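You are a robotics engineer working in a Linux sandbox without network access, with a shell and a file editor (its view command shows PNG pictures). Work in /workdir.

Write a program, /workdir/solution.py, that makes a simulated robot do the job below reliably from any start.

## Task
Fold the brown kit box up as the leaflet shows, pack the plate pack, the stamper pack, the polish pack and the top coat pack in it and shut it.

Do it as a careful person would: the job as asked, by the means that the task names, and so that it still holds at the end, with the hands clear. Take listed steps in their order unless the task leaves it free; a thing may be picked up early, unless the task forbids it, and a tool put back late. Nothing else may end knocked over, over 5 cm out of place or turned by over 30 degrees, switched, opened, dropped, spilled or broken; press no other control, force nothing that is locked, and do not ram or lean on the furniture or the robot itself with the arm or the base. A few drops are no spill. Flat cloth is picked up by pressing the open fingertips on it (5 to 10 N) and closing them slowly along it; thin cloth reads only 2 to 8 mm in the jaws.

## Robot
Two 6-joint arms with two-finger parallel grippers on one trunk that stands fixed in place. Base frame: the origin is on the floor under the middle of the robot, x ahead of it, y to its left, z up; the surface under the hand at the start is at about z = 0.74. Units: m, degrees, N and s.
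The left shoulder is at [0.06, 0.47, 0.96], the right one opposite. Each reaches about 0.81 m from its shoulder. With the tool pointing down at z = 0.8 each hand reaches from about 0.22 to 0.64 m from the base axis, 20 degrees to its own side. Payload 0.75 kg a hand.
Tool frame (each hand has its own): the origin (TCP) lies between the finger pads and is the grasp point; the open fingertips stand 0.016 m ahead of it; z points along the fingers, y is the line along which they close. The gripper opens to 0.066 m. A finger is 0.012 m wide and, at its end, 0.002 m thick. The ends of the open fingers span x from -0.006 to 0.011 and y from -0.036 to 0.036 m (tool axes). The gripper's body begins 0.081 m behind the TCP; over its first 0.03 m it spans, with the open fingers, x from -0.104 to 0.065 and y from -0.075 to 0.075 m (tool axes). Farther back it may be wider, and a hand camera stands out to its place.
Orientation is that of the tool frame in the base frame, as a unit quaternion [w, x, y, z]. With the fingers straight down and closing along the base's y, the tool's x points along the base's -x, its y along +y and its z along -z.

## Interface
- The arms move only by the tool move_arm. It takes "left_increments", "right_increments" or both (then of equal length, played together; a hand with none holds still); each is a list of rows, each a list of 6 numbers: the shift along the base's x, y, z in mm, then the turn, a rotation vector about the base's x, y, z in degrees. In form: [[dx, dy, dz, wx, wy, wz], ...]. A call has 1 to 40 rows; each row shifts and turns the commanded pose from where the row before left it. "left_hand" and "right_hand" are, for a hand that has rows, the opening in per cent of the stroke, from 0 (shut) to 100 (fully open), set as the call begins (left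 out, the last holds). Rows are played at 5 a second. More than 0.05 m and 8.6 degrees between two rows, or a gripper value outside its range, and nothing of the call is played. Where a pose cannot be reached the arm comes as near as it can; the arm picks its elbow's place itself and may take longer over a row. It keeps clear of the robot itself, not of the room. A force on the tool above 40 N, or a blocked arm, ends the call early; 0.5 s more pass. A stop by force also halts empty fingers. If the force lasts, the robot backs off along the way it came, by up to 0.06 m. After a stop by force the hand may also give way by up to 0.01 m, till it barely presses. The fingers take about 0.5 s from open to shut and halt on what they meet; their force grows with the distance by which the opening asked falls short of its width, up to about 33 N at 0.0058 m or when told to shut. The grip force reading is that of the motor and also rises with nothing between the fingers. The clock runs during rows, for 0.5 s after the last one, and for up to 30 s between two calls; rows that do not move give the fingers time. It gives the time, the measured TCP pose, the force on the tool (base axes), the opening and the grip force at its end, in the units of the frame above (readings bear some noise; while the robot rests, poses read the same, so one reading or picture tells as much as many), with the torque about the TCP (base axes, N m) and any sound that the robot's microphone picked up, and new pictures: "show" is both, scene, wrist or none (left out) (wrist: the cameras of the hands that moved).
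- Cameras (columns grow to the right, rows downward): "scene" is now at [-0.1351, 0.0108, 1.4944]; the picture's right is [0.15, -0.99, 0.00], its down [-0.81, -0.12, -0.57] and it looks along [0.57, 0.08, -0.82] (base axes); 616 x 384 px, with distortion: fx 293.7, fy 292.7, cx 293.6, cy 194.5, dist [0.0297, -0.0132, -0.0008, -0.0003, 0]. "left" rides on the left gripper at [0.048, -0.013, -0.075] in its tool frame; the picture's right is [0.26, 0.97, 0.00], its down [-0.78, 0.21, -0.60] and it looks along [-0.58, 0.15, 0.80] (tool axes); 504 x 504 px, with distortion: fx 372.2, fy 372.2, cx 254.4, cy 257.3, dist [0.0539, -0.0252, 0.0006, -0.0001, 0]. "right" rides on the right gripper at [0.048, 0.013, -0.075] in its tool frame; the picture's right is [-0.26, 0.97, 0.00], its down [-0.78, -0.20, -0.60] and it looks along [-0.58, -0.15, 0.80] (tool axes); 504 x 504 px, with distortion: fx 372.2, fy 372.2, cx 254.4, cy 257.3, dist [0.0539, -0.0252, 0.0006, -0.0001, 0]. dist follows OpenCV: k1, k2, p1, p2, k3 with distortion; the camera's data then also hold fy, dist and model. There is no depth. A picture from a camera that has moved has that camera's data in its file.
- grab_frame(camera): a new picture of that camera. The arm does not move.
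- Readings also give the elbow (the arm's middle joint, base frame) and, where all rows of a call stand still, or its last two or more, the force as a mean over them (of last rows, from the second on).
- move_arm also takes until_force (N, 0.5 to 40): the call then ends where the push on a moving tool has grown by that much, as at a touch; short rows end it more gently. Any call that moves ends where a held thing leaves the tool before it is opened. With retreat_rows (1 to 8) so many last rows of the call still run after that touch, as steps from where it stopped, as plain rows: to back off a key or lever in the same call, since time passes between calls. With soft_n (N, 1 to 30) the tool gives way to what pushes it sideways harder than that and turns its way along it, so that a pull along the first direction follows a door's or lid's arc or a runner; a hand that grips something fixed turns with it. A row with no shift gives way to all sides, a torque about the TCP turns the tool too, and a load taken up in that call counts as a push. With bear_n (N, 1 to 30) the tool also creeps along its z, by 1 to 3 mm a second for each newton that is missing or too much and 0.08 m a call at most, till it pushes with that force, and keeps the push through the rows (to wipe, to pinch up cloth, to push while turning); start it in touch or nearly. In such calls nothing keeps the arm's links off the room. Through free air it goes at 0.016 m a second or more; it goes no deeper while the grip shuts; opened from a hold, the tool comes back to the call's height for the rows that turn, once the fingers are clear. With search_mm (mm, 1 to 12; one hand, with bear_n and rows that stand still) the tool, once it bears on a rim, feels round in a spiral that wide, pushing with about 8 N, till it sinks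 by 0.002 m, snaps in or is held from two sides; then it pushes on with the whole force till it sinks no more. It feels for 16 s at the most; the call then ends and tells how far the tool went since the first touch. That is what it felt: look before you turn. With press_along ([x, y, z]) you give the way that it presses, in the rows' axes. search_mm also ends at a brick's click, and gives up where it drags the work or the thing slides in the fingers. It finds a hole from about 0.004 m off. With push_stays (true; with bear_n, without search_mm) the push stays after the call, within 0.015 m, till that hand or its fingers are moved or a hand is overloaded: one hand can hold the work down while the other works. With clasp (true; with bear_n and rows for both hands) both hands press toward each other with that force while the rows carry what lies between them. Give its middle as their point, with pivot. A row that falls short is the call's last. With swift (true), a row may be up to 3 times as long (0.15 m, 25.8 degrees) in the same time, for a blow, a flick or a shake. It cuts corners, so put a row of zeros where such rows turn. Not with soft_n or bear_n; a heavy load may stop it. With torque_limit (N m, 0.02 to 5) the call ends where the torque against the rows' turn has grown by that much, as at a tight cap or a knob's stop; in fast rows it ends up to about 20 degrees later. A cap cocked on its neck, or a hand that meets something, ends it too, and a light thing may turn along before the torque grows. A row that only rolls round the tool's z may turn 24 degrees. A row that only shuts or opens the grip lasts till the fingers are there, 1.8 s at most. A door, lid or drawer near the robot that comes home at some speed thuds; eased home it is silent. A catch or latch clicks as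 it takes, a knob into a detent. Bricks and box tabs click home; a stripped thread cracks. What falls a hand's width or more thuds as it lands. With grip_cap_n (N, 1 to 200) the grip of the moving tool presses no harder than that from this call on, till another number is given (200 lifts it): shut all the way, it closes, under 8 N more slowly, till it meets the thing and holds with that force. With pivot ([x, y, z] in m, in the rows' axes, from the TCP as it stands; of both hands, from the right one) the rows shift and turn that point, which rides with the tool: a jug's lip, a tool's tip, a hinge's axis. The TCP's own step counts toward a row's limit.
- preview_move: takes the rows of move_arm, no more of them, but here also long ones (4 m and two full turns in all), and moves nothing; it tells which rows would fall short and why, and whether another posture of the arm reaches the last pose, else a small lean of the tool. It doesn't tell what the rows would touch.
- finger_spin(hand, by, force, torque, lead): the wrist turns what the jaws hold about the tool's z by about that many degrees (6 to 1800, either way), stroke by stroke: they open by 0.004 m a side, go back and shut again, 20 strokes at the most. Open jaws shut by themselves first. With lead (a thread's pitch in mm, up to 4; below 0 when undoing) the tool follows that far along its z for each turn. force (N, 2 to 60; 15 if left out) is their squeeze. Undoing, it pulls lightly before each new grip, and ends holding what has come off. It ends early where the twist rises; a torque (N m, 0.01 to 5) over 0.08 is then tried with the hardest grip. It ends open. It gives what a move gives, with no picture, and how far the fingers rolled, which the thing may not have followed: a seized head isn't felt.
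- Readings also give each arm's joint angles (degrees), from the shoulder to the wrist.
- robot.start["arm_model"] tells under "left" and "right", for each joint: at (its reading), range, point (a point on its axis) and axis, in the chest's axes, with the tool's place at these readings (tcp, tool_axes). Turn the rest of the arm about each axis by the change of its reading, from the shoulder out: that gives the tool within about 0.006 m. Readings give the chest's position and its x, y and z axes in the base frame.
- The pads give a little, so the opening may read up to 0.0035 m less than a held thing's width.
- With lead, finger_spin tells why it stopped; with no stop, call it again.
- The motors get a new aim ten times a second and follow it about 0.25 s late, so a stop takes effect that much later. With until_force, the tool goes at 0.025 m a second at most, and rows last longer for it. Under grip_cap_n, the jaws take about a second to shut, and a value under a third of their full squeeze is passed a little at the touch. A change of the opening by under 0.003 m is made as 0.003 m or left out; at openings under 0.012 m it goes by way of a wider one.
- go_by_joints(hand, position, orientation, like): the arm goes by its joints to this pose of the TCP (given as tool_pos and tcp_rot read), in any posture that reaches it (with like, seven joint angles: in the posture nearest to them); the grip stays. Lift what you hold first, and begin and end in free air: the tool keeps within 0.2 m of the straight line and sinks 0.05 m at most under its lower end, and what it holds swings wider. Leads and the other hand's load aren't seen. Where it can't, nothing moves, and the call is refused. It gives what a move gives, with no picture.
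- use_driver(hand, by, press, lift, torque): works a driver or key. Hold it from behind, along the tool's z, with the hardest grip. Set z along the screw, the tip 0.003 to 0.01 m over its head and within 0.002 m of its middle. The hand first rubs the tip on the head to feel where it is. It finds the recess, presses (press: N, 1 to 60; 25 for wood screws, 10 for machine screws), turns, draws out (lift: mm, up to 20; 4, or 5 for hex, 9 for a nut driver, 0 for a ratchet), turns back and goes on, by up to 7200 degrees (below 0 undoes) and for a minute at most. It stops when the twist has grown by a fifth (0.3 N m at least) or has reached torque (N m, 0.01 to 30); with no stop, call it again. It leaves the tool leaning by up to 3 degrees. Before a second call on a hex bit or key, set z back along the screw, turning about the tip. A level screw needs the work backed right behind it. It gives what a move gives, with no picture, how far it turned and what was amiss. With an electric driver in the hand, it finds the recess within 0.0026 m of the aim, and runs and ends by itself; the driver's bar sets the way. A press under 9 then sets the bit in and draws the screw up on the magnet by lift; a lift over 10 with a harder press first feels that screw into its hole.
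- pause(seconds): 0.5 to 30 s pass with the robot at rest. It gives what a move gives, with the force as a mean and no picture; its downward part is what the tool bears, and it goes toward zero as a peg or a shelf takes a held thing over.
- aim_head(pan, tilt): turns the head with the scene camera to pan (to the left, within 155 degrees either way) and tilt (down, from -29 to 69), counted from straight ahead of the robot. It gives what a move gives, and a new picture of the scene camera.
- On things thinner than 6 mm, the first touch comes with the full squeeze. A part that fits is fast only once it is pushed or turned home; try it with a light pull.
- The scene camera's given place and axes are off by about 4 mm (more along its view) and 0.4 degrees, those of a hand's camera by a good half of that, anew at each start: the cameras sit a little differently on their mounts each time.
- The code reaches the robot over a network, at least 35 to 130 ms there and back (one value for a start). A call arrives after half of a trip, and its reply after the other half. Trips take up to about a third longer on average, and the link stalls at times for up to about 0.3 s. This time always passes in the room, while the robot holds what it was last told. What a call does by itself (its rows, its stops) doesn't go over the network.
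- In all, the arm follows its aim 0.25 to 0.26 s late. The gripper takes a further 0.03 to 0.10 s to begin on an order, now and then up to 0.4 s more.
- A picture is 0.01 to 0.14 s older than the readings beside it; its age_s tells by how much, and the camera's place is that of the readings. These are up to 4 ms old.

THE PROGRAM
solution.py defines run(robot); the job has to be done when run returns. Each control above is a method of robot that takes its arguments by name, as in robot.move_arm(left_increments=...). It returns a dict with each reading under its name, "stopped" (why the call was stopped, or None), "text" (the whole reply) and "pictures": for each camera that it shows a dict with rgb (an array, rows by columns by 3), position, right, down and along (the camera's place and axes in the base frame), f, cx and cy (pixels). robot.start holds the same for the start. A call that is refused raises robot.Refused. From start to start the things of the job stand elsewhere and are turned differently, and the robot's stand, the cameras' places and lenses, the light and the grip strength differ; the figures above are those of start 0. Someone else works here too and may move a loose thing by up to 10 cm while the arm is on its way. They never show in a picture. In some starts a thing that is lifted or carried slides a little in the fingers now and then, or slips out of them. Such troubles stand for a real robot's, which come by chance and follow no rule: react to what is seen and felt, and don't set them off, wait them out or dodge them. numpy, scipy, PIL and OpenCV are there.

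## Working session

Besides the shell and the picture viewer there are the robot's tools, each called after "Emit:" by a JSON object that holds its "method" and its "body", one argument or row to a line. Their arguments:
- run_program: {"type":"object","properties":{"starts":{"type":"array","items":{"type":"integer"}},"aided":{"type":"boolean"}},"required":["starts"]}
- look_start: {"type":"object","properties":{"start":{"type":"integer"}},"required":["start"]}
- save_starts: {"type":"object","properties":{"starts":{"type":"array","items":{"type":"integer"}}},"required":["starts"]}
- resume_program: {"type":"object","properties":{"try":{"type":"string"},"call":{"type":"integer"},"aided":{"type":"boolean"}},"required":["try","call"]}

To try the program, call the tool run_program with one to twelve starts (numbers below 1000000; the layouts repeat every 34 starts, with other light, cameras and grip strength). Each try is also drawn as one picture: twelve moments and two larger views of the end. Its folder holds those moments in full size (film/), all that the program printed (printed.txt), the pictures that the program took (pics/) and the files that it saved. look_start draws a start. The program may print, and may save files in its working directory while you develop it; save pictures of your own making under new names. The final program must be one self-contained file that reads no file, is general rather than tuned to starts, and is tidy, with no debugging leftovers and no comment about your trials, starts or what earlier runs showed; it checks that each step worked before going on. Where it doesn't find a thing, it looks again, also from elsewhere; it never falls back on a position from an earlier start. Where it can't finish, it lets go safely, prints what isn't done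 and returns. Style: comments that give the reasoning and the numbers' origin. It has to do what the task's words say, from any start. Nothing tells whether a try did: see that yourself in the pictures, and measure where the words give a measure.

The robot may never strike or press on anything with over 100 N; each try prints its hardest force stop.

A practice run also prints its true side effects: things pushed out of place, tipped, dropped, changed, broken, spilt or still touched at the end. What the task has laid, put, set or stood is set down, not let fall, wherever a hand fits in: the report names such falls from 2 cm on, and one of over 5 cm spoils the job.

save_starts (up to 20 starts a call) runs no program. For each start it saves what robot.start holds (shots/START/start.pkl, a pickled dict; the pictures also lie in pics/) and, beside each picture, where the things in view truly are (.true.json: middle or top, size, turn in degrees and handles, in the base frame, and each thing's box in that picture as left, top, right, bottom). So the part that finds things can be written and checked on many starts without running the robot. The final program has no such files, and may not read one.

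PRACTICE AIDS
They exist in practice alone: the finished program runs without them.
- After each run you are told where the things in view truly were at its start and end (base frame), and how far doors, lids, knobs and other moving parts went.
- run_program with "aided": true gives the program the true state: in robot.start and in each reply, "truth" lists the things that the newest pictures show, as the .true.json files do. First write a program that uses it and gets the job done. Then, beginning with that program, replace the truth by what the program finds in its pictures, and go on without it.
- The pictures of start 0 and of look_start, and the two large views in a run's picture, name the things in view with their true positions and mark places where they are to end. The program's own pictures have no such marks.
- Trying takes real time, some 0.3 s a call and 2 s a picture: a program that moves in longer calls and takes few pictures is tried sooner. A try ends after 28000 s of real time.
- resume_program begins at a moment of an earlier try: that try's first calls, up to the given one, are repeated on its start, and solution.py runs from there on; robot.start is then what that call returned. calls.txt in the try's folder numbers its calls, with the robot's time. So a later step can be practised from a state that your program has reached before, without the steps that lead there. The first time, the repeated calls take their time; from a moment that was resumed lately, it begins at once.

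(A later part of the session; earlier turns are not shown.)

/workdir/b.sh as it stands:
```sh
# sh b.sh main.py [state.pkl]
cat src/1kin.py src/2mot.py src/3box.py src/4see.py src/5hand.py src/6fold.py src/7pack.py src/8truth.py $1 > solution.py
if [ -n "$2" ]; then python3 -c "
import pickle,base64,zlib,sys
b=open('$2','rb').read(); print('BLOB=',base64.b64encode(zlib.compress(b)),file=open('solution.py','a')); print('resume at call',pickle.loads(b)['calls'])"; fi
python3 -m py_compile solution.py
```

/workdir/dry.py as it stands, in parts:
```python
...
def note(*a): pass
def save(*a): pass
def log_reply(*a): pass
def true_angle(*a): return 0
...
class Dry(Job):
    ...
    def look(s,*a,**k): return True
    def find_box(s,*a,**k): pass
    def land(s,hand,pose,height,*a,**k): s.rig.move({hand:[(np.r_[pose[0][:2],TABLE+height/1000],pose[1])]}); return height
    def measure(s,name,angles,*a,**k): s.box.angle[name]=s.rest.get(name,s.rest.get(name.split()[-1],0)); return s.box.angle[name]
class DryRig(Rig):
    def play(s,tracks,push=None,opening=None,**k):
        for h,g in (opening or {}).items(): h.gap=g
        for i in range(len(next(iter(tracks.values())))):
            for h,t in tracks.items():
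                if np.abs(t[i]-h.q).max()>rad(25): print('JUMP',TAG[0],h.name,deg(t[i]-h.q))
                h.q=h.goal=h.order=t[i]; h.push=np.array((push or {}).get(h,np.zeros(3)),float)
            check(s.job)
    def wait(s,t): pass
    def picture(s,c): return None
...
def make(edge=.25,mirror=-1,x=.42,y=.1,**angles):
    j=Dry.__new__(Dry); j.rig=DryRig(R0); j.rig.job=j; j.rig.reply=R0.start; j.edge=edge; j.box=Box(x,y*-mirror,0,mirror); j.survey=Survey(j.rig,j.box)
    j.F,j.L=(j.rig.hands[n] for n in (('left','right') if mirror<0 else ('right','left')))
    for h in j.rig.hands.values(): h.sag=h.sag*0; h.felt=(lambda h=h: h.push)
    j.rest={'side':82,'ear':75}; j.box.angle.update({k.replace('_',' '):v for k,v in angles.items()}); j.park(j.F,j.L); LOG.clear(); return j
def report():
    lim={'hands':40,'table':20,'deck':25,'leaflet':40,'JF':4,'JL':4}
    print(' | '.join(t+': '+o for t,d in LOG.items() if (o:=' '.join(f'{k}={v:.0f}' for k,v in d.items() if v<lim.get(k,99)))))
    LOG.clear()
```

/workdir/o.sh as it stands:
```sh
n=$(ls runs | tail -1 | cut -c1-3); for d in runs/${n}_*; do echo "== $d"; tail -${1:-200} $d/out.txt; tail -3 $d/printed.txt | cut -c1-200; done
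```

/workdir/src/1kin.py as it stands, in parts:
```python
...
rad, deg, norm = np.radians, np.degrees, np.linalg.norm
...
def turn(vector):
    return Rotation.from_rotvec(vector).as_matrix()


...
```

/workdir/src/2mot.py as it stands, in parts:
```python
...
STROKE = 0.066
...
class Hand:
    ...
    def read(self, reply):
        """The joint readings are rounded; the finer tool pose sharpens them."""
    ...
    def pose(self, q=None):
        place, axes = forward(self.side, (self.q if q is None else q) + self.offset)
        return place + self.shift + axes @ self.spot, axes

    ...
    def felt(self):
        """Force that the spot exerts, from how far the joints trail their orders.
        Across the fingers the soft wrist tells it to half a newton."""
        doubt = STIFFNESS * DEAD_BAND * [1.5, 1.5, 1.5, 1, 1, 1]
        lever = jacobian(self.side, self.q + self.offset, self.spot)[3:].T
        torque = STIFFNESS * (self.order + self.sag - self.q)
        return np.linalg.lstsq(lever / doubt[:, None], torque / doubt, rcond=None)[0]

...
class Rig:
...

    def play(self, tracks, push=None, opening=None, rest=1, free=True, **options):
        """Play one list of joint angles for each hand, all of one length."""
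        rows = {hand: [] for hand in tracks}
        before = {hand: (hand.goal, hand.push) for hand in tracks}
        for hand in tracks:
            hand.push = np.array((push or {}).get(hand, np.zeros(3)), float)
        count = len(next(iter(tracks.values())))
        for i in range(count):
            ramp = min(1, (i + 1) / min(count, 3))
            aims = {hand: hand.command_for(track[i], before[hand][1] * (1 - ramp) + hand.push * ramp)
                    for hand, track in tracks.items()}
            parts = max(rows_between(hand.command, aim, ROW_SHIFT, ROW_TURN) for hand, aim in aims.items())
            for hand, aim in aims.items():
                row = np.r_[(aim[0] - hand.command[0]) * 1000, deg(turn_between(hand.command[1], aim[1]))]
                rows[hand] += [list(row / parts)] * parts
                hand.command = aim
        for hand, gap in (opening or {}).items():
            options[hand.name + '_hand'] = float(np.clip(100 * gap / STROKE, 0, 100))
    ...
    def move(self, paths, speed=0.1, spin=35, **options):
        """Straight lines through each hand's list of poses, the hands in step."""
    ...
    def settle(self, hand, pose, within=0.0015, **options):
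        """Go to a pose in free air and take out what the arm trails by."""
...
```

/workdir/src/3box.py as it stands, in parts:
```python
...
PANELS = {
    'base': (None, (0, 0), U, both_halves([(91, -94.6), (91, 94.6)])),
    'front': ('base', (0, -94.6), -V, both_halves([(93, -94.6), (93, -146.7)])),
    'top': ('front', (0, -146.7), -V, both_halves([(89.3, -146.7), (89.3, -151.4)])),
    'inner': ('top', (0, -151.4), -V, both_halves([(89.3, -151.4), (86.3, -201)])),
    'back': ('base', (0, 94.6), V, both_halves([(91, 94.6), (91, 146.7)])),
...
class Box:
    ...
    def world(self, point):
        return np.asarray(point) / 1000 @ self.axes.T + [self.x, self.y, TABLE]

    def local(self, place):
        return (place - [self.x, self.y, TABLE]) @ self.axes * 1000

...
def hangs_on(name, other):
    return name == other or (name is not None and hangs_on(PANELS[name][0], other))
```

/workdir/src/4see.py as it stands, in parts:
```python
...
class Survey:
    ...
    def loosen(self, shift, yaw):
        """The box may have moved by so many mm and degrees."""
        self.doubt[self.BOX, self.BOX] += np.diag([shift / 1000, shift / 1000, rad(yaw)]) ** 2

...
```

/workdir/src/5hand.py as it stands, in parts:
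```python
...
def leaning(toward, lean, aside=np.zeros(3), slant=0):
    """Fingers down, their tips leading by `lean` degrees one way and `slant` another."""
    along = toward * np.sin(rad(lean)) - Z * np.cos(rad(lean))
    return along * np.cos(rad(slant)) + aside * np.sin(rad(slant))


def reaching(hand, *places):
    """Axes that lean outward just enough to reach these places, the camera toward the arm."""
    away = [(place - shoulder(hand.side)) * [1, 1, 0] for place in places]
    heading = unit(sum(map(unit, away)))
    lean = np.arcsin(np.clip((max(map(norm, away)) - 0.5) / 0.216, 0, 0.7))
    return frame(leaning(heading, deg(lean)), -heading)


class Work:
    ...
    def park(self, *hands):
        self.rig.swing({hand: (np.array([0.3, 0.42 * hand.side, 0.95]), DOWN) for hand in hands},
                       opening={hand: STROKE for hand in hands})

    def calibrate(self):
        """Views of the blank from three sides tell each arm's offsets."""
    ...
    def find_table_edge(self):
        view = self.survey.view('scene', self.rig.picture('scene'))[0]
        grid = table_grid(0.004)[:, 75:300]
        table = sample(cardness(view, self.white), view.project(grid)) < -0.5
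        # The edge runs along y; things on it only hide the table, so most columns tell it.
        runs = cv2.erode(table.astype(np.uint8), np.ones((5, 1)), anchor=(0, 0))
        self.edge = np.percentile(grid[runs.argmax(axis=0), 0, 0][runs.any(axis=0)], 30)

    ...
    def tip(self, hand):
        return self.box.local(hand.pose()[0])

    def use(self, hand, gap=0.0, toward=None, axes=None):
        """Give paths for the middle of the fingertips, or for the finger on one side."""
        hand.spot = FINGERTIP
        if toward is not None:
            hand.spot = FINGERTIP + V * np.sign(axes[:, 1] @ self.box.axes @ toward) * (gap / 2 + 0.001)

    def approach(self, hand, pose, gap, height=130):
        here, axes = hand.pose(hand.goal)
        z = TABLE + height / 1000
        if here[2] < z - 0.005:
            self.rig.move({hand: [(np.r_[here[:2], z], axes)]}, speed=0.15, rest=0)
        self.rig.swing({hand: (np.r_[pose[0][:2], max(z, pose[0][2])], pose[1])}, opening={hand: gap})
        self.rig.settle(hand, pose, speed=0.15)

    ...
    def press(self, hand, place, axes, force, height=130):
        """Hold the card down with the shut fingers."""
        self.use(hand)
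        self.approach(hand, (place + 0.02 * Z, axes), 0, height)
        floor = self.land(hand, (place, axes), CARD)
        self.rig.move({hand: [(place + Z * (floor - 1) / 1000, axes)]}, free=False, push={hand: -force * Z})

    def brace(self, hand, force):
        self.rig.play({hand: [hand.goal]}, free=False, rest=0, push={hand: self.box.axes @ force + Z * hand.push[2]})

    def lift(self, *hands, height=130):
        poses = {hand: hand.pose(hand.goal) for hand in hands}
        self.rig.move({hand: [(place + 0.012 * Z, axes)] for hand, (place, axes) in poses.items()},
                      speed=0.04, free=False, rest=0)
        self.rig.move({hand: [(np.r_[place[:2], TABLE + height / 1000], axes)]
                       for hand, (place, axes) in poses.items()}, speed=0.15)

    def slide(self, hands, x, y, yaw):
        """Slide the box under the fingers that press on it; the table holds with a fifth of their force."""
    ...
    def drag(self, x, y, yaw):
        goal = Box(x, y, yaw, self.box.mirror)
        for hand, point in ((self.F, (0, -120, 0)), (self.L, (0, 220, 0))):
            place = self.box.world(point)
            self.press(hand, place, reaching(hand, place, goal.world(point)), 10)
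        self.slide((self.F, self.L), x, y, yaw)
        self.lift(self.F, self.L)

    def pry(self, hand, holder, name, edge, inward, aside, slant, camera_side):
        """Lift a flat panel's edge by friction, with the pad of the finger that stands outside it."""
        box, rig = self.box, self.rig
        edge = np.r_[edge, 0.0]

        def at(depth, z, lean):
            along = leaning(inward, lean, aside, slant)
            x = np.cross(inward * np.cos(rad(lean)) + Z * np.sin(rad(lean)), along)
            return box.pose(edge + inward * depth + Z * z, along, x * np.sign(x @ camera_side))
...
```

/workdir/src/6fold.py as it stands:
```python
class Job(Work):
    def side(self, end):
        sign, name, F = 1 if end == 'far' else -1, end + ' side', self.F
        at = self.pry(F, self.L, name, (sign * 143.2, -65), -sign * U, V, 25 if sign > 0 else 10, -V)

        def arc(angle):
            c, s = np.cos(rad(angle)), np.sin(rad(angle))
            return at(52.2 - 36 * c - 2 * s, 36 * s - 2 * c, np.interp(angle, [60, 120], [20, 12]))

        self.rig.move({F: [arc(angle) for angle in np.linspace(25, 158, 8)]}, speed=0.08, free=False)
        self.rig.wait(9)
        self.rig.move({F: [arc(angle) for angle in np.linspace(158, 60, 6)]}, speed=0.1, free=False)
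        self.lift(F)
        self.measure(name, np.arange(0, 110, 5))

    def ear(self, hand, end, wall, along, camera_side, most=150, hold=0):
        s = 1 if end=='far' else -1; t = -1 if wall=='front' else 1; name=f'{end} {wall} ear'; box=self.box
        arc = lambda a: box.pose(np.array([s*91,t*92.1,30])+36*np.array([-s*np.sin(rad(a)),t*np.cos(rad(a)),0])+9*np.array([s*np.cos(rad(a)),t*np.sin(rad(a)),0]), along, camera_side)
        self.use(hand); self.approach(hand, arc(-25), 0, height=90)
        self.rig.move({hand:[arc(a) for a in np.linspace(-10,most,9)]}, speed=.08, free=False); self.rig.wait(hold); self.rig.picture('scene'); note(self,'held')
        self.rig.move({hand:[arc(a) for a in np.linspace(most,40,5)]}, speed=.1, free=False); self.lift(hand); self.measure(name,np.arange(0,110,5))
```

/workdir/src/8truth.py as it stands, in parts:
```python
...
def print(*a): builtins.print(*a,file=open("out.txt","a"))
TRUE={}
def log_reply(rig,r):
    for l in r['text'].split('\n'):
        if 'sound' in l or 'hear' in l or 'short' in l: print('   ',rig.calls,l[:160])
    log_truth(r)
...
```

```bash
cd /workdir; python3 - <<'E'
s=open('src/5hand.py').read()
s=s[:s.index('    def pry(self')]+'''    def hold(self, hand, point, axes=None, to=None):
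        """Pin the box at a point, after sliding it to the x given."""
        place = self.box.world(point)
        if axes is None:
            axes = reaching(hand, place)
        self.press(hand, place, axes, 12)
        if to is not None and abs(to - self.box.x) > 0.008:
            self.slide((hand,), to, self.box.y, self.box.yaw)
        self.rig.play({hand: [hand.goal]}, free=False, push={hand: -22 * Z})

    def edge_poses(self, edge, inward, aside, slant, camera_side):
        """Poses by depth past an edge, height and lean, with the jaws opening across the edge."""
        def at(depth, z, lean):
            along = leaning(inward, lean, aside, slant)
            x = np.cross(inward * np.cos(rad(lean)) + Z * np.sin(rad(lean)), along)
            return self.box.pose(np.r_[edge, 0] + inward * depth + Z * z, along, x * np.sign(x @ camera_side))
        return at

    def pry(self, hand, at, inward):
        """Lift a flat panel's edge with the pad of the finger that stands outside it.

        Friction alone lifts it the first 2 mm, and the crease keeps about half of that.
        On a second pass the slanted pad gets under the edge and carries it up.
        """
        rig, way = self.rig, self.box.axes @ inward

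        def steered(force):
            return hand.push + 0.8 * (way * force - hand.felt()) * [1, 1, 0]

        def meet(lean, force):
            rig.settle(hand, at(-6, 8, lean), within=0.002)
            hand.sag[3:] += (hand.q - hand.goal)[3:]
            floor = self.land(hand, at(-6, 0, lean), 0)
            # A firmer push first carries the tip through the table's friction up to the edge.
            rig.move({hand: [at(-6, floor - 1, lean), at(-1, floor - 1, lean)]}, speed=0.03, free=False,
                     push={hand: way * 3.5})
            for _ in range(3):
                if norm(steered(force) - hand.push) < 0.3:
                    break
                rig.play({hand: [hand.goal]}, free=False, rest=0, push={hand: steered(force)})
            note_pry(self, hand, at, inward)
            return floor

        floor = meet(8, 2)
        for z in range(1, 16):
            rig.move({hand: [at(-1, floor + z, 8)]}, free=False, rest=0, push={hand: steered(2)})
            if self.tip(hand)[2] > floor + 1.8:
                break
        note_pry(self, hand, at, inward)
        rig.move({hand: [at(-7, floor + z, 8)]}, free=False)
        floor = meet(15, 2.5)
        rig.move({hand: [at(z * z / 104 - 1, floor + z, 15 + z * 0.3) for z in (6, 12, 18)]},
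                 speed=0.03, free=False, push={hand: hand.push})
        note_pry(self, hand, at, inward, True)
'''
open('src/5hand.py','w').write(s)
s=open('src/8truth.py').read()
s+='''
PRY=[]
def note_pry(job,hand,at,inward,end=False):
    t=(hand.pose()[0]-at(0,0,8)[0])*1000@job.box.axes; f=hand.felt()@job.box.axes; a=np.cross(Z,inward)
    PRY.append(f'{t@inward:.1f} z{t[2]:.1f} f{f@inward:.1f},{f@a:.1f}')
    if end: print('   pry',' | '.join(PRY)); PRY.clear()
def tag(t): pass
'''
open('src/8truth.py','w').write(s)
s=open('dry.py').read()
s=s.replace("def save(*a): pass","def save(*a): pass\ndef note_pry(*a): pass")
open('dry.py','w').write(s)
s=open('src/6fold.py').read()
ear=s[s.index('    def ear('):]
open('src/6fold.py','w').write('''
class Job(Work):
    def side(self, end):
        box, rig, name = self.box, self.rig, end + ' side'
        # The front hand works on the far half of the box and the lid hand on the near half,
        # the holder nearly in line with the push, so that the blank doesn't turn.
        if end == 'far':
            sign, hand, holder = 1, self.F, self.L
            self.hold(holder, (-85, 15, 0))
        else:
            sign, hand, holder = -1, self.L, self.F
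            self.hold(holder, (55, -40, 0), box.pose(Z, leaning(V, 28), -V)[1], max(0.43, self.edge + 0.17))
        at = self.edge_poses((sign * 143.2, sign * -15), -sign * U, sign * V, 25, -sign * V)

        def arc(angle):
            c, s = np.cos(rad(angle)), np.sin(rad(angle))
            return at(52.2 - 36 * c - 2 * s, 36 * s - 2 * c, np.interp(angle, [25, 158], [21, 35]))

        tag(name); self.moving = [n for n in PANELS if hangs_on(n, name)]
        self.use(hand, STROKE, sign * U, at(0, 0, 8)[1])
        for attempt in range(5):
            self.approach(hand, at(-8, 50, 8), STROKE)
            self.survey.loosen(3, 1.5)
            self.look(hand, reach=20)
            self.brace(holder, sign * 2 * U)
            self.pry(hand, at, -sign * U)
            rig.move({hand: [arc(angle) for angle in np.linspace(25, 155, 8)]}, speed=0.08, free=False)
            rig.wait(9)
            rig.picture('scene'); note(self, 'held')
            rig.move({hand: [arc(angle) for angle in np.linspace(155, 60, 6)]}, speed=0.1, free=False)
            self.brace(holder, 0 * U)
            self.lift(hand)
            self.survey.loosen(4, 2)
            self.look(hand, reach=28, skip=[other for other in PANELS if hangs_on(other, name)])
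            if self.measure(name, np.arange(0, 110, 5), hand) > 60:
                break
        self.moving = []
        self.lift(holder)

'''+ear)
E
cat > src/9a.py <<'E'
def run(robot):
    job=Job(robot); rig=job.rig; F,L=job.F,job.L; box=job.box
    note(job,'start'); job.calibrate(); job.find_table_edge(); note(job,f'edge {job.edge:.3f}')
    job.drag(max(.37,job.edge+.08),.10*F.side,0); job.park(F); save(job,'dragged')
    job.side('far'); job.park(L)
    job.side('near'); job.park(F,L); job.find_box()
    save(job,'sides')
E
cat > t5.py <<'E'
from dry import *
for edge in (.19,.32):
  for m in (-1,1):
    j=make(edge,m,max(.37,edge+.08),.1); j.side('far'); j.park(j.L); j.side('near'); j.park(j.F,j.L); report()
E
python3 t5.py; sh b.sh src/9a.py
```

```text
far side: F:far side=0 F:far front ear=0 | near side: hands=37
near side: hands=37 | far side: F:far side=0 F:far front ear=0
near side: hands=37 | far side: F:far side=0 F:far front ear=0
near side: hands=37 | far side: F:far side=0 F:far front ear=0
```

Emit:
{"method": "run_program", "body": {
  "starts": [15,16,3],
  "aided": true
}}

```text
start 15: the program ran to its end; ended at 276 s after 195 calls; force stops 0; side effects: none; picture: runs/033_start15/film.png
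truly, at the start (base frame, m): brown kit box middle [0.408, 0.076, 0.741], turned 167.0 degrees; plate pack middle [0.306, -0.399, 0.749], turned 59.0 degrees; brown kit box inside top [0.408, 0.075, 0.742], turned 167.0 degrees; stamper pack middle [0.585, -0.385, 0.753], turned 132.0 degrees; polish pack middle [0.364, 0.331, 0.753], turned -15.0 degrees; top coat pack middle [0.498, 0.377, 0.753], turned 152.0 degrees; brown kit box right side middle [0.294, 0.102, 0.741], turned to 0.0 degrees (shut 90.0, open 0.0); brown kit box right front ear middle [0.322, 0.221, 0.741], turned to -0.0 degrees (shut 90.0, open 0.0); brown kit box front wall middle [0.436, 0.194, 0.741], turned to -0.0 degrees (shut 90.0, open 0.0); brown kit box wall top middle [0.442, 0.222, 0.741], turned to -0.0 degrees (shut 90.0, open 0.0); brown kit box right back ear middle [0.268, -0.015, 0.741], turned to 0.0 degrees (shut 90.0, open 0.0); brown kit box inner wall middle [0.448, 0.249, 0.741], turned to -0.0 degrees (shut 90.0, open 0.0); brown kit box right lid wing middle [0.249, -0.135, 0.741], turned to 0.0 degrees (shut 90.0, open 0.0); brown kit box back wall middle [0.381, -0.041, 0.741], turned to -0.0 degrees (shut 90.0, open 0.0); brown kit box lid middle [0.355, -0.155, 0.741], turned to 0.0 degrees (shut 90.0, open 0.0); brown kit box left side middle [0.523, 0.05, 0.741], turned to 0.0 degrees (shut 90.0, open 0.0)
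truly, at the end (base frame, m): brown kit box middle [0.409, 0.103, 0.741], turned 177.0 degrees; plate pack middle [0.306, -0.399, 0.749], turned 59.0 degrees; brown kit box inside top [0.409, 0.102, 0.742], turned 177.0 degrees; stamper pack middle [0.585, -0.385, 0.753], turned 132.0 degrees; polish pack middle [0.364, 0.331, 0.753], turned -15.0 degrees; top coat pack middle [0.498, 0.377, 0.753], turned 152.0 degrees; brown kit box right front ear middle [0.32, 0.229, 0.766], turned to -0.2 degrees (shut 90.0, open 0.0); brown kit box inner wall middle [0.418, 0.28, 0.741], turned to -0.0 degrees (shut 90.0, open 0.0); brown kit box wall top middle [0.417, 0.252, 0.741], turned to 0.1 degrees (shut 90.0, open 0.0); brown kit box front wall middle [0.415, 0.224, 0.741], turned to 0.0 degrees (shut 90.0, open 0.0); brown kit box lid flap middle [0.391, -0.247, 0.741], turned to 0.0 degrees (shut 90.0, open 0.0); brown kit box left front ear middle [0.51, 0.219, 0.766], turned to -0.9 degrees (shut 90.0, open 0.0); brown kit box right side middle [0.314, 0.108, 0.767], turned to 80.2 degrees (shut 90.0, open 0.0); brown kit box right lid wing middle [0.288, -0.133, 0.741], turned to 1.1 degrees (shut 90.0, open 0.0); brown kit box lid middle [0.397, -0.134, 0.741], turned to 0.0 degrees (shut 90.0, open 0.0); brown kit box left side middle [0.503, 0.098, 0.767], turned to 82.5 degrees (shut 90.0, open 0.0)
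truly, parts that move: brown kit box right side turns from 90 (shut) to 0 (open) degrees: 0 at the start, 0 to 136 on the way, 80.2 at the end; brown kit box right front ear turns from 90 (shut) to 0 (open) degrees: -0 at the start, -0.2 to -0 on the way, -0.2 at the end; brown kit box front wall turns from 90 (shut) to 0 (open) degrees: -0 at the start, -0 to 0.1 on the way, 0 at the end; brown kit box wall top turns from 90 (shut) to 0 (open) degrees: -0 at the start, -0 to 0.1 on the way, 0.1 at the end; brown kit box right back ear turns from 90 (shut) to 0 (open) degrees: 0 at the start, -0.2 to 0 on the way, -0.2 at the end; brown kit box inner wall turns from 90 (shut) to 0 (open) degrees: -0 at the start, -0 to -0 on the way, -0 at the end; brown kit box right lid wing turns from 90 (shut) to 0 (open) degrees: 0 at the start, 0 to 1.1 on the way, 1.1 at the end; brown kit box back wall turns from 90 (shut) to 0 (open) degrees: -0 at the start, -0 to 0.9 on the way, -0 at the end

start 16: the program ran to its end; ended at 310 s after 223 calls; force stops 0; side effects: none; picture: runs/033_start16/film.png
truly, at the start (base frame, m): brown kit box middle [0.387, 0.099, 0.741], turned 175.0 degrees; plate pack middle [0.609, -0.363, 0.749], turned -63.0 degrees; brown kit box inside top [0.387, 0.098, 0.742], turned 175.0 degrees; stamper pack middle [0.349, -0.435, 0.753], turned 3.0 degrees; polish pack middle [0.396, 0.381, 0.753], turned 74.0 degrees; top coat pack middle [0.642, 0.427, 0.753], turned -33.0 degrees; brown kit box lid middle [0.366, -0.138, 0.741], turned to 0.0 degrees (shut 90.0, open 0.0); brown kit box left lid wing middle [0.474, -0.151, 0.741], turned to 0.0 degrees (shut 90.0, open 0.0); brown kit box lid flap middle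 [0.356, -0.25, 0.741], turned to 0.0 degrees (shut 90.0, open 0.0); brown kit box right lid wing middle [0.258, -0.132, 0.741], turned to 0.0 degrees (shut 90.0, open 0.0); brown kit box back wall middle [0.376, -0.021, 0.741], turned to -0.0 degrees (shut 90.0, open 0.0); brown kit box front wall middle [0.398, 0.219, 0.741], turned to -0.0 degrees (shut 90.0, open 0.0); brown kit box wall top middle [0.4, 0.248, 0.741], turned to -0.0 degrees (shut 90.0, open 0.0); brown kit box left back ear middle [0.493, -0.031, 0.741], turned to 0.0 degrees (shut 90.0, open 0.0); brown kit box right front ear middle [0.282, 0.23, 0.741], turned to -0.0 degrees (shut 90.0, open 0.0); brown kit box inner wall middle [0.403, 0.275, 0.741], turned to -0.0 degrees (shut 90.0, open 0.0)
truly, at the end (base frame, m): brown kit box middle [0.408, 0.109, 0.741], turned -180.0 degrees; plate pack middle [0.609, -0.363, 0.749], turned -63.0 degrees; brown kit box inside top [0.408, 0.108, 0.742], turned -180.0 degrees; stamper pack middle [0.349, -0.435, 0.753], turned 3.0 degrees; polish pack middle [0.396, 0.381, 0.753], turned 74.0 degrees; top coat pack middle [0.642, 0.427, 0.753], turned -33.0 degrees; brown kit box right front ear middle [0.315, 0.231, 0.767], turned to -0.2 degrees (shut 90.0, open 0.0); brown kit box inner wall middle [0.408, 0.287, 0.741], turned to -0.0 degrees (shut 90.0, open 0.0); brown kit box wall top middle [0.408, 0.259, 0.741], turned to 0.1 degrees (shut 90.0, open 0.0); brown kit box front wall middle [0.408, 0.23, 0.741], turned to -0.0 degrees (shut 90.0, open 0.0); brown kit box lid flap middle [0.409, -0.241, 0.741], turned to 0.0 degrees (shut 90.0, open 0.0); brown kit box left front ear middle [0.503, 0.231, 0.766], turned to -0.8 degrees (shut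 90.0, open 0.0); brown kit box right side middle [0.315, 0.109, 0.767], turned to 85.1 degrees (shut 90.0, open 0.0); brown kit box right lid wing middle [0.3, -0.132, 0.741], turned to 0.1 degrees (shut 90.0, open 0.0); brown kit box lid middle [0.409, -0.128, 0.741], turned to 0.0 degrees (shut 90.0, open 0.0); brown kit box left side middle [0.503, 0.11, 0.767], turned to 82.1 degrees (shut 90.0, open 0.0)
truly, parts that move: brown kit box lid turns from 90 (shut) to 0 (open) degrees: 0 at the start, 0 to 0 on the way, 0 at the end; brown kit box left lid wing turns from 90 (shut) to 0 (open) degrees: 0 at the start, 0 to 0 on the way, 0 at the end; brown kit box lid flap turns from 90 (shut) to 0 (open) degrees: 0 at the start, 0 to 0 on the way, 0 at the end; brown kit box right lid wing turns from 90 (shut) to 0 (open) degrees: 0 at the start, 0 to 0.1 on the way, 0.1 at the end; brown kit box back wall turns from 90 (shut) to 0 (open) degrees: -0 at the start, -0 to 0.5 on the way, -0 at the end; brown kit box front wall turns from 90 (shut) to 0 (open) degrees: -0 at the start, -0 to -0 on the way, -0 at the end; brown kit box wall top turns from 90 (shut) to 0 (open) degrees: -0 at the start, -0 to 0.1 on the way, 0.1 at the end; brown kit box left back ear turns from 90 (shut) to 0 (open) degrees: 0 at the start, -4.4 to 0 on the way, -0.8 at the end

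start 3: the program crashed; ended at 155 s after 113 calls; force stops 0; side effects: kit box is still touched; picture: runs/033_start3/film.png
truly, at the start (base frame, m): brown kit box middle [0.416, 0.059, 0.741], turned 163.0 degrees; plate pack middle [0.347, -0.395, 0.749], turned 107.0 degrees; brown kit box inside top [0.416, 0.057, 0.742], turned 163.0 degrees; stamper pack middle [0.579, -0.411, 0.753], turned -32.0 degrees; polish pack middle [0.581, 0.299, 0.753], turned -165.0 degrees; top coat pack middle [0.437, 0.38, 0.753], turned 15.0 degrees; brown kit box right front ear middle [0.34, 0.209, 0.741], turned to -0.0 degrees (shut 90.0, open 0.0); brown kit box front wall middle [0.451, 0.174, 0.741], turned to -0.0 degrees (shut 90.0, open 0.0); brown kit box wall top middle [0.46, 0.201, 0.741], turned to -0.0 degrees (shut 90.0, open 0.0); brown kit box inner wall middle [0.468, 0.228, 0.741], turned to -0.0 degrees (shut 90.0, open 0.0); brown kit box lid middle [0.346, -0.169, 0.741], turned to 0.0 degrees (shut 90.0, open 0.0); brown kit box right side middle [0.304, 0.093, 0.741], turned to 0.0 degrees (shut 90.0, open 0.0); brown kit box right lid wing middle [0.242, -0.141, 0.741], turned to 0.0 degrees (shut 90.0, open 0.0); brown kit box back wall middle [0.381, -0.057, 0.741], turned to -0.0 degrees (shut 90.0, open 0.0); brown kit box right back ear middle [0.269, -0.022, 0.741], turned to 0.0 degrees (shut 90.0, open 0.0); brown kit box lid flap middle [0.313, -0.277, 0.741], turned to 0.0 degrees (shut 90.0, open 0.0)
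truly, at the end (base frame, m): brown kit box middle [0.405, 0.106, 0.741], turned 179.0 degrees; plate pack middle [0.347, -0.395, 0.749], turned 107.0 degrees; brown kit box inside top [0.405, 0.105, 0.742], turned 179.0 degrees; stamper pack middle [0.579, -0.411, 0.753], turned -32.0 degrees; polish pack middle [0.581, 0.299, 0.753], turned -165.0 degrees; top coat pack middle [0.437, 0.38, 0.753], turned 15.0 degrees; brown kit box right side middle [0.288, 0.108, 0.741], turned to 0.7 degrees (shut 90.0, open 0.0); brown kit box left side middle [0.5, 0.104, 0.767], turned to 81.8 degrees (shut 90.0, open 0.0); brown kit box left front ear middle [0.502, 0.226, 0.766], turned to -1.0 degrees (shut 90.0, open 0.0); brown kit box right back ear middle [0.286, -0.012, 0.741], turned to 0.0 degrees (shut 90.0, open 0.0); brown kit box front wall middle [0.407, 0.227, 0.741], turned to 0.0 degrees (shut 90.0, open 0.0); brown kit box wall top middle [0.407, 0.255, 0.741], turned to 0.1 degrees (shut 90.0, open 0.0); brown kit box right front ear middle [0.29, 0.229, 0.741], turned to -0.0 degrees (shut 90.0, open 0.0); brown kit box inner wall middle [0.408, 0.283, 0.741], turned to -0.0 degrees (shut 90.0, open 0.0); brown kit box back wall middle [0.403, -0.015, 0.741], turned to 0.0 degrees (shut 90.0, open 0.0); brown kit box left back ear middle [0.498, -0.016, 0.766], turned to -1.0 degrees (shut 90.0, open 0.0)
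truly, parts that move: brown kit box right front ear turns from 90 (shut) to 0 (open) degrees: -0 at the start, -0 to -0 on the way, -0 at the end; brown kit box front wall turns from 90 (shut) to 0 (open) degrees: -0 at the start, -0 to 0.1 on the way, 0 at the end; brown kit box wall top turns from 90 (shut) to 0 (open) degrees: -0 at the start, -0 to 0.1 on the way, 0.1 at the end; brown kit box inner wall turns from 90 (shut) to 0 (open) degrees: -0 at the start, -0 to -0 on the way, -0 at the end; brown kit box lid turns from 90 (shut) to 0 (open) degrees: 0 at the start, 0 to 0 on the way, 0 at the end; brown kit box right side turns from 90 (shut) to 0 (open) degrees: 0 at the start, 0 to 2.3 on the way, 0.7 at the end; brown kit box right lid wing turns from 90 (shut) to 0 (open) degrees: 0 at the start, 0 to 0.1 on the way, 0.1 at the end; brown kit box back wall turns from 90 (shut) to 0 (open) degrees: -0 at the start, -0 to 0.6 on the way, 0 at the end
Traceback (most recent call last):
  File "solution.py", line 927, in run
    job.side('near'); job.park(F,L); job.find_box()
    ~~~~~~~~^^^^^^^^
  File "solution.py", line 858, in side
    self.pry(hand, at, -sign * U)
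    ~~~~~~~~^^^^^^^^^^^^^^^^^^^^^
  File "solution.py", line 829, in pry
    floor = meet(15, 2.5)
  File "solution.py", line 811, in meet
    floor = self.land(hand, at(-6, 0, lean), 0)
  File "solution.py", line 721, in land
    self.rig.move({hand: [(np.r_[pose[0][:2], TABLE + (height - depth) / 1000], pose[1])]},
    ~~~~~~~~~~~~~^^^^^^^^^^^^^^^^^^^^^^^^^^^^^^^^^^^^^^^^^^^^^^^^^^^^^^^^^^^^^^^^^^^^^^^^^^
  File "solution.py", line 246, in move
    self.play(tracks, **options)
    ~~~~~~~~~^^^^^^^^^^^^^^^^^^^
  File "solution.py", line 227, in play
    raise Stuck('the arm fell short: %s' % (reply['stopped'] or 'out of reach'))
<run_path>.Stuck: the arm fell short: out of reach
```

```bash
cd /workdir; ls runs | tail -4; sh o.sh
```

```text
032_start15
033_start15
033_start16
033_start3
== runs/033_start15
2 3s start  | 422 85 -12.6 / 408 76 -13
17 32s edge 0.232  | 420 82 -12.8 / 408 76 -13
32 54s found 0.73  | 384 102 -3.8 / 371 97 -4
36 60s SAVE dragged  | 384 102 -3.8 / 371 96 -4
    landed right 4.8
    landed left 2.8
   pry 0.3 z2.6 f2.2,0.0 | 1.0 z4.2 f2.0,0.0 | 0.8 z2.9 f2.8,0.0 | 1.8 z20.7 f3.5,1.2
72 111s held fs=0/141 ffe=0/-6 fbe=0/-6 | 382 99 -4.0 / 364 94 -1
78 116s measured far side fs=87/83 | 383 99 -1.3 / 364 94 -1
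    landed left 2.6
89 133s found 0.88 fs=86/83 | 416 101 -2.5 / 402 95 -3
    landed right 2.5
   pry 33.1 z10.3 f-0.1,0.5 | 47.3 z12.8 f-0.6,1.8 | 52.1 z12.6 f1.5,-2.3 | 55.0 z34.3 f-1.9,3.8
116 174s held fs=85/83 | 414 100 -2.9 / 404 97 -2
122 179s measured near side fs=84 ns=5/0 | 414 105 -2.5 / 404 97 -2
   pry 37.6 z10.8 f0.5,-0.7 | 50.0 z11.1 f-0.0,0.9 | 65.3 z12.2 f-1.9,2.6 | 68.8 z30.5 f-1.3,1.6
147 216s held fs=84 ns=2 | 414 102 -2.7 / 405 98 -2
153 221s measured near side fs=83 ns=10/1 | 415 106 -2.4 / 405 98 -2
   pry 0.9 z2.0 f2.3,-0.8 | 14.0 z12.2 f0.8,-0.6 | 3.3 z10.9 f0.2,7.2 | 18.1 z36.7 f-0.2,6.9
184 262s held fs=83 ns=9/136 | 415 104 -2.4 / 409 103 -3
190 267s measured near side fs=83 ns=100/80 | 417 107 -2.8 / 409 103 -3
194 275s found 0.94 fs=85 ns=100/80 | 422 109 -2.9 / 409 103 -3
195 276s SAVE sides fs=85 ns=100/80 | 422 109 -2.9 / 409 103 -3
== runs/033_start16
2 2s start  | 397 101 -4.8 / 387 99 -5
17 32s edge 0.264  | 399 98 -5.3 / 387 99 -5
    landed right -4.1
33 53s found 0.67  | 379 100 -2.2 / 367 101 -2
37 59s SAVE dragged  | 379 100 -2.2 / 367 101 -2
    landed right 5.8
   pry 0.9 z2.1 f2.2,-0.0 | 2.3 z4.2 f2.0,0.0 | 2.5 z1.9 f2.3,-0.1 | 5.6 z18.2 f1.7,-0.1
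72 107s held fs=0/140 ffe=0/-4 fbe=0/-4 | 379 97 -2.4 / 360 103 2
78 113s measured far side fs=88/82 | 380 98 0.9 / 360 103 2
    landed left 2.8
90 131s found 0.87 fs=87/82 | 419 103 -0.7 / 405 105 0
    landed right 3.9
    landed right 4.0
   pry 85.5 z6.9 f-1.0,1.5 | 101.7 z11.5 f-1.3,2.4 | 76.2 z3.0 f1.1,-2.3 | 77.7 z15.7 f-2.3,3.3
117 171s held fs=87/82 | 417 103 -0.7 / 405 105 0
123 176s measured near side fs=85/82 ns=10/-0 | 418 106 -0.1 / 405 105 0
   pry 14.3 z7.1 f0.3,-0.2 | 28.0 z9.0 f0.8,-1.3 | 68.1 z15.0 f0.3,-0.8 | 69.5 z35.7 f-1.3,0.5
147 211s held fs=85/82 ns=10/0 | 418 106 -0.7 / 406 105 0
153 216s measured near side fs=84 ns=5/0 | 419 107 0.1 / 406 105 0
   pry 46.1 z19.1 f-0.9,1.7 | 61.3 z26.3 f-1.8,4.1 | 35.8 z11.2 f0.8,-0.7 | 36.7 z27.2 f-1.7,5.0
177 251s held fs=84 | 419 104 -0.1 / 407 106 0
183 257s measured near side fs=83 | 419 107 -0.1 / 407 106 0
   pry -2.8 z1.4 f1.9,0.5 | -2.5 z3.4 f2.0,-0.1 | -1.4 z8.9 f0.2,6.1 | 9.4 z32.1 f-0.2,4.0
212 296s held fs=83 ns=-0/144 nfe=0/-12 nbe=0/-12 | 420 106 -0.2 / 409 109 0
218 301s measured near side fs=83 ns=85 | 421 108 -0.0 / 409 109 0
222 308s found 0.94 fs=84 ns=85 | 422 108 -0.2 / 408 109 0
223 310s SAVE sides fs=84 ns=85 | 422 108 -0.2 / 408 109 0
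== runs/033_start3
2 3s start  | 428 52 -17.1 / 416 59 -17
17 32s edge 0.256  | 426 55 -16.9 / 416 59 -17
    landed left 3.4
    landed right 2.6
32 53s found 0.67  | 384 98 -3.9 / 375 101 -4
36 59s SAVE dragged  | 384 98 -3.9 / 375 101 -4
    landed right 5.5
    landed left 3.3
    landed left 2.6
   pry 0.7 z2.8 f2.3,0.2 | 1.8 z4.5 f2.0,0.0 | 3.3 z2.6 f2.7,0.2 | 6.9 z17.0 f4.9,2.0
71 107s held fs=0/139 ffe=0/-4 fbe=0/-4 | 385 94 -3.8 / 368 104 1
77 112s measured far side fs=88/82 | 385 96 0.2 / 368 104 1
    landed left 2.9
89 130s found 0.88 fs=87/82 | 417 103 -1.0 / 405 105 -1
    landed right -5.3
    113 right hand out of reach, approached as far as the arm can: row 1 (row 1: the arm would meet the robot's body; short by 0.005 m and 0.0 degrees)
  File "solution.py", line 227, in play
    raise Stuck('the arm fell short: %s' % (reply['stopped'] or 'out of reach'))
<run_path>.Stuck: the arm fell short: out of reach
```

```bash
cd /workdir; sed -n '92,108p' runs/033_start16/calls.txt | cut -c1-260
```

```text
92 135.5 s move_arm
93 137.0 s move_arm
94 137.9 s move_arm
95 138.9 s move_arm
96 139.0 s grab_frame
97 140.0 s move_arm
98 141.5 s move_arm
99 142.9 s move_arm
100 144.3 s move_arm
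101 145.1 s move_arm
102 145.8 s move_arm
103 146.6 s move_arm
104 147.4 s move_arm
105 148.8 s move_arm
106 149.9 s move_arm
107 150.9 s move_arm
108 151.9 s move_arm
```

```bash
cd /workdir; python3 - <<'E'
s=open('src/2mot.py').read()
s=s.replace("rest=1, free=True, **options):\n        \"\"\"Play","rest=1, free=True, ramp=3, **options):\n        \"\"\"Play")
s=s.replace("ramp = min(1, (i + 1) / min(count, 3))","share = min(1, (i + 1) / min(count, ramp))").replace("before[hand][1] * (1 - ramp) + hand.push * ramp","before[hand][1] * (1 - share) + hand.push * share")
open('src/2mot.py','w').write(s)
s=open('src/5hand.py').read()
a=s.index("        def meet(lean, force):"); 
s=s[:a]+'''        def depth():
            return (hand.pose()[0] - at(0, 0, 8)[0]) @ way * 1000

        def meet(lean, force):
            rig.settle(hand, at(-6, 8, lean), within=0.002)
            hand.sag[3:] += (hand.q - hand.goal)[3:]
            floor = self.land(hand, at(-6, 0, lean), 0)
            low = self.box.local(hand.pose(hand.goal)[0])[2]
            # A firmer push first carries the tip through the table's friction up to the edge.
            rig.move({hand: [at(-1, low, lean)]}, speed=0.003, free=False, push={hand: way * 3.5}, ramp=9)
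            note_pry(self, hand, at, inward)
            for _ in range(3):
                if depth() > 8 or norm(steered(force) - hand.push) < 0.3:
                    break
                rig.play({hand: [hand.goal]}, free=False, rest=0, push={hand: steered(force)})
            note_pry(self, hand, at, inward)
            return floor

        floor = meet(8, 2)
        for z in range(-2, 16):
            if depth() > 8:
                note_pry(self, hand, at, inward, True)
                return False
            rig.move({hand: [at(-1, floor + z, 8)]}, free=False, rest=0, push={hand: steered(2)})
            if self.tip(hand)[2] > floor + 1.8:
                break
        note_pry(self, hand, at, inward)
        rig.move({hand: [at(-7, floor + z, 8)]}, speed=0.01, free=False)
        floor = meet(15, 2.5)
        if depth() < 8:
            rig.move({hand: [at(z * z / 104 - 1, floor + z, 15 + max(z, 0) * 0.3) for z in (0, 6, 12, 18)]},
                     speed=0.03, free=False, push={hand: hand.push})
        note_pry(self, hand, at, inward, True)
        return depth() < 10
'''
s=s.replace('''        if to is not None and abs(to - self.box.x) > 0.008:
            self.slide((hand,), to, self.box.y, self.box.yaw)
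''','''        if to is not None and abs(to - self.box.x) > 0.008:
            self.slide((hand,), to + 0.012 * np.sign(to - self.box.x), self.box.y, self.box.yaw)
''')
open('src/5hand.py','w').write(s)
s=open('src/6fold.py').read()
s=s.replace("max(0.43, self.edge + 0.17)","max(0.45, self.edge + 0.17)").replace("            self.pry(hand, at, -sign * U)\n","            if not self.pry(hand, at, -sign * U):\n                continue\n")
open('src/6fold.py','w').write(s)
s=open('src/8truth.py').read()
s=s.replace("def log_reply(rig,r):\n","""def log_reply(rig,r):
    builtins.print(rig.calls,round(r['clock'],1),*[f"{n[0]} {(h.pose()[0]*1000).round(1)} g{((h.pose(h.goal)[0]-h.pose()[0])*1000).round(1)} p{h.push.round(1)} f{h.felt().round(1)} gap{h.gap*1000:.1f} {r[n+'_finger_force']}" for n,h in rig.hands.items()],file=open('trace.txt','a'))
""")
open('src/8truth.py','w').write(s)
E
sh b.sh src/9a.py
```

```text
(no output)
```

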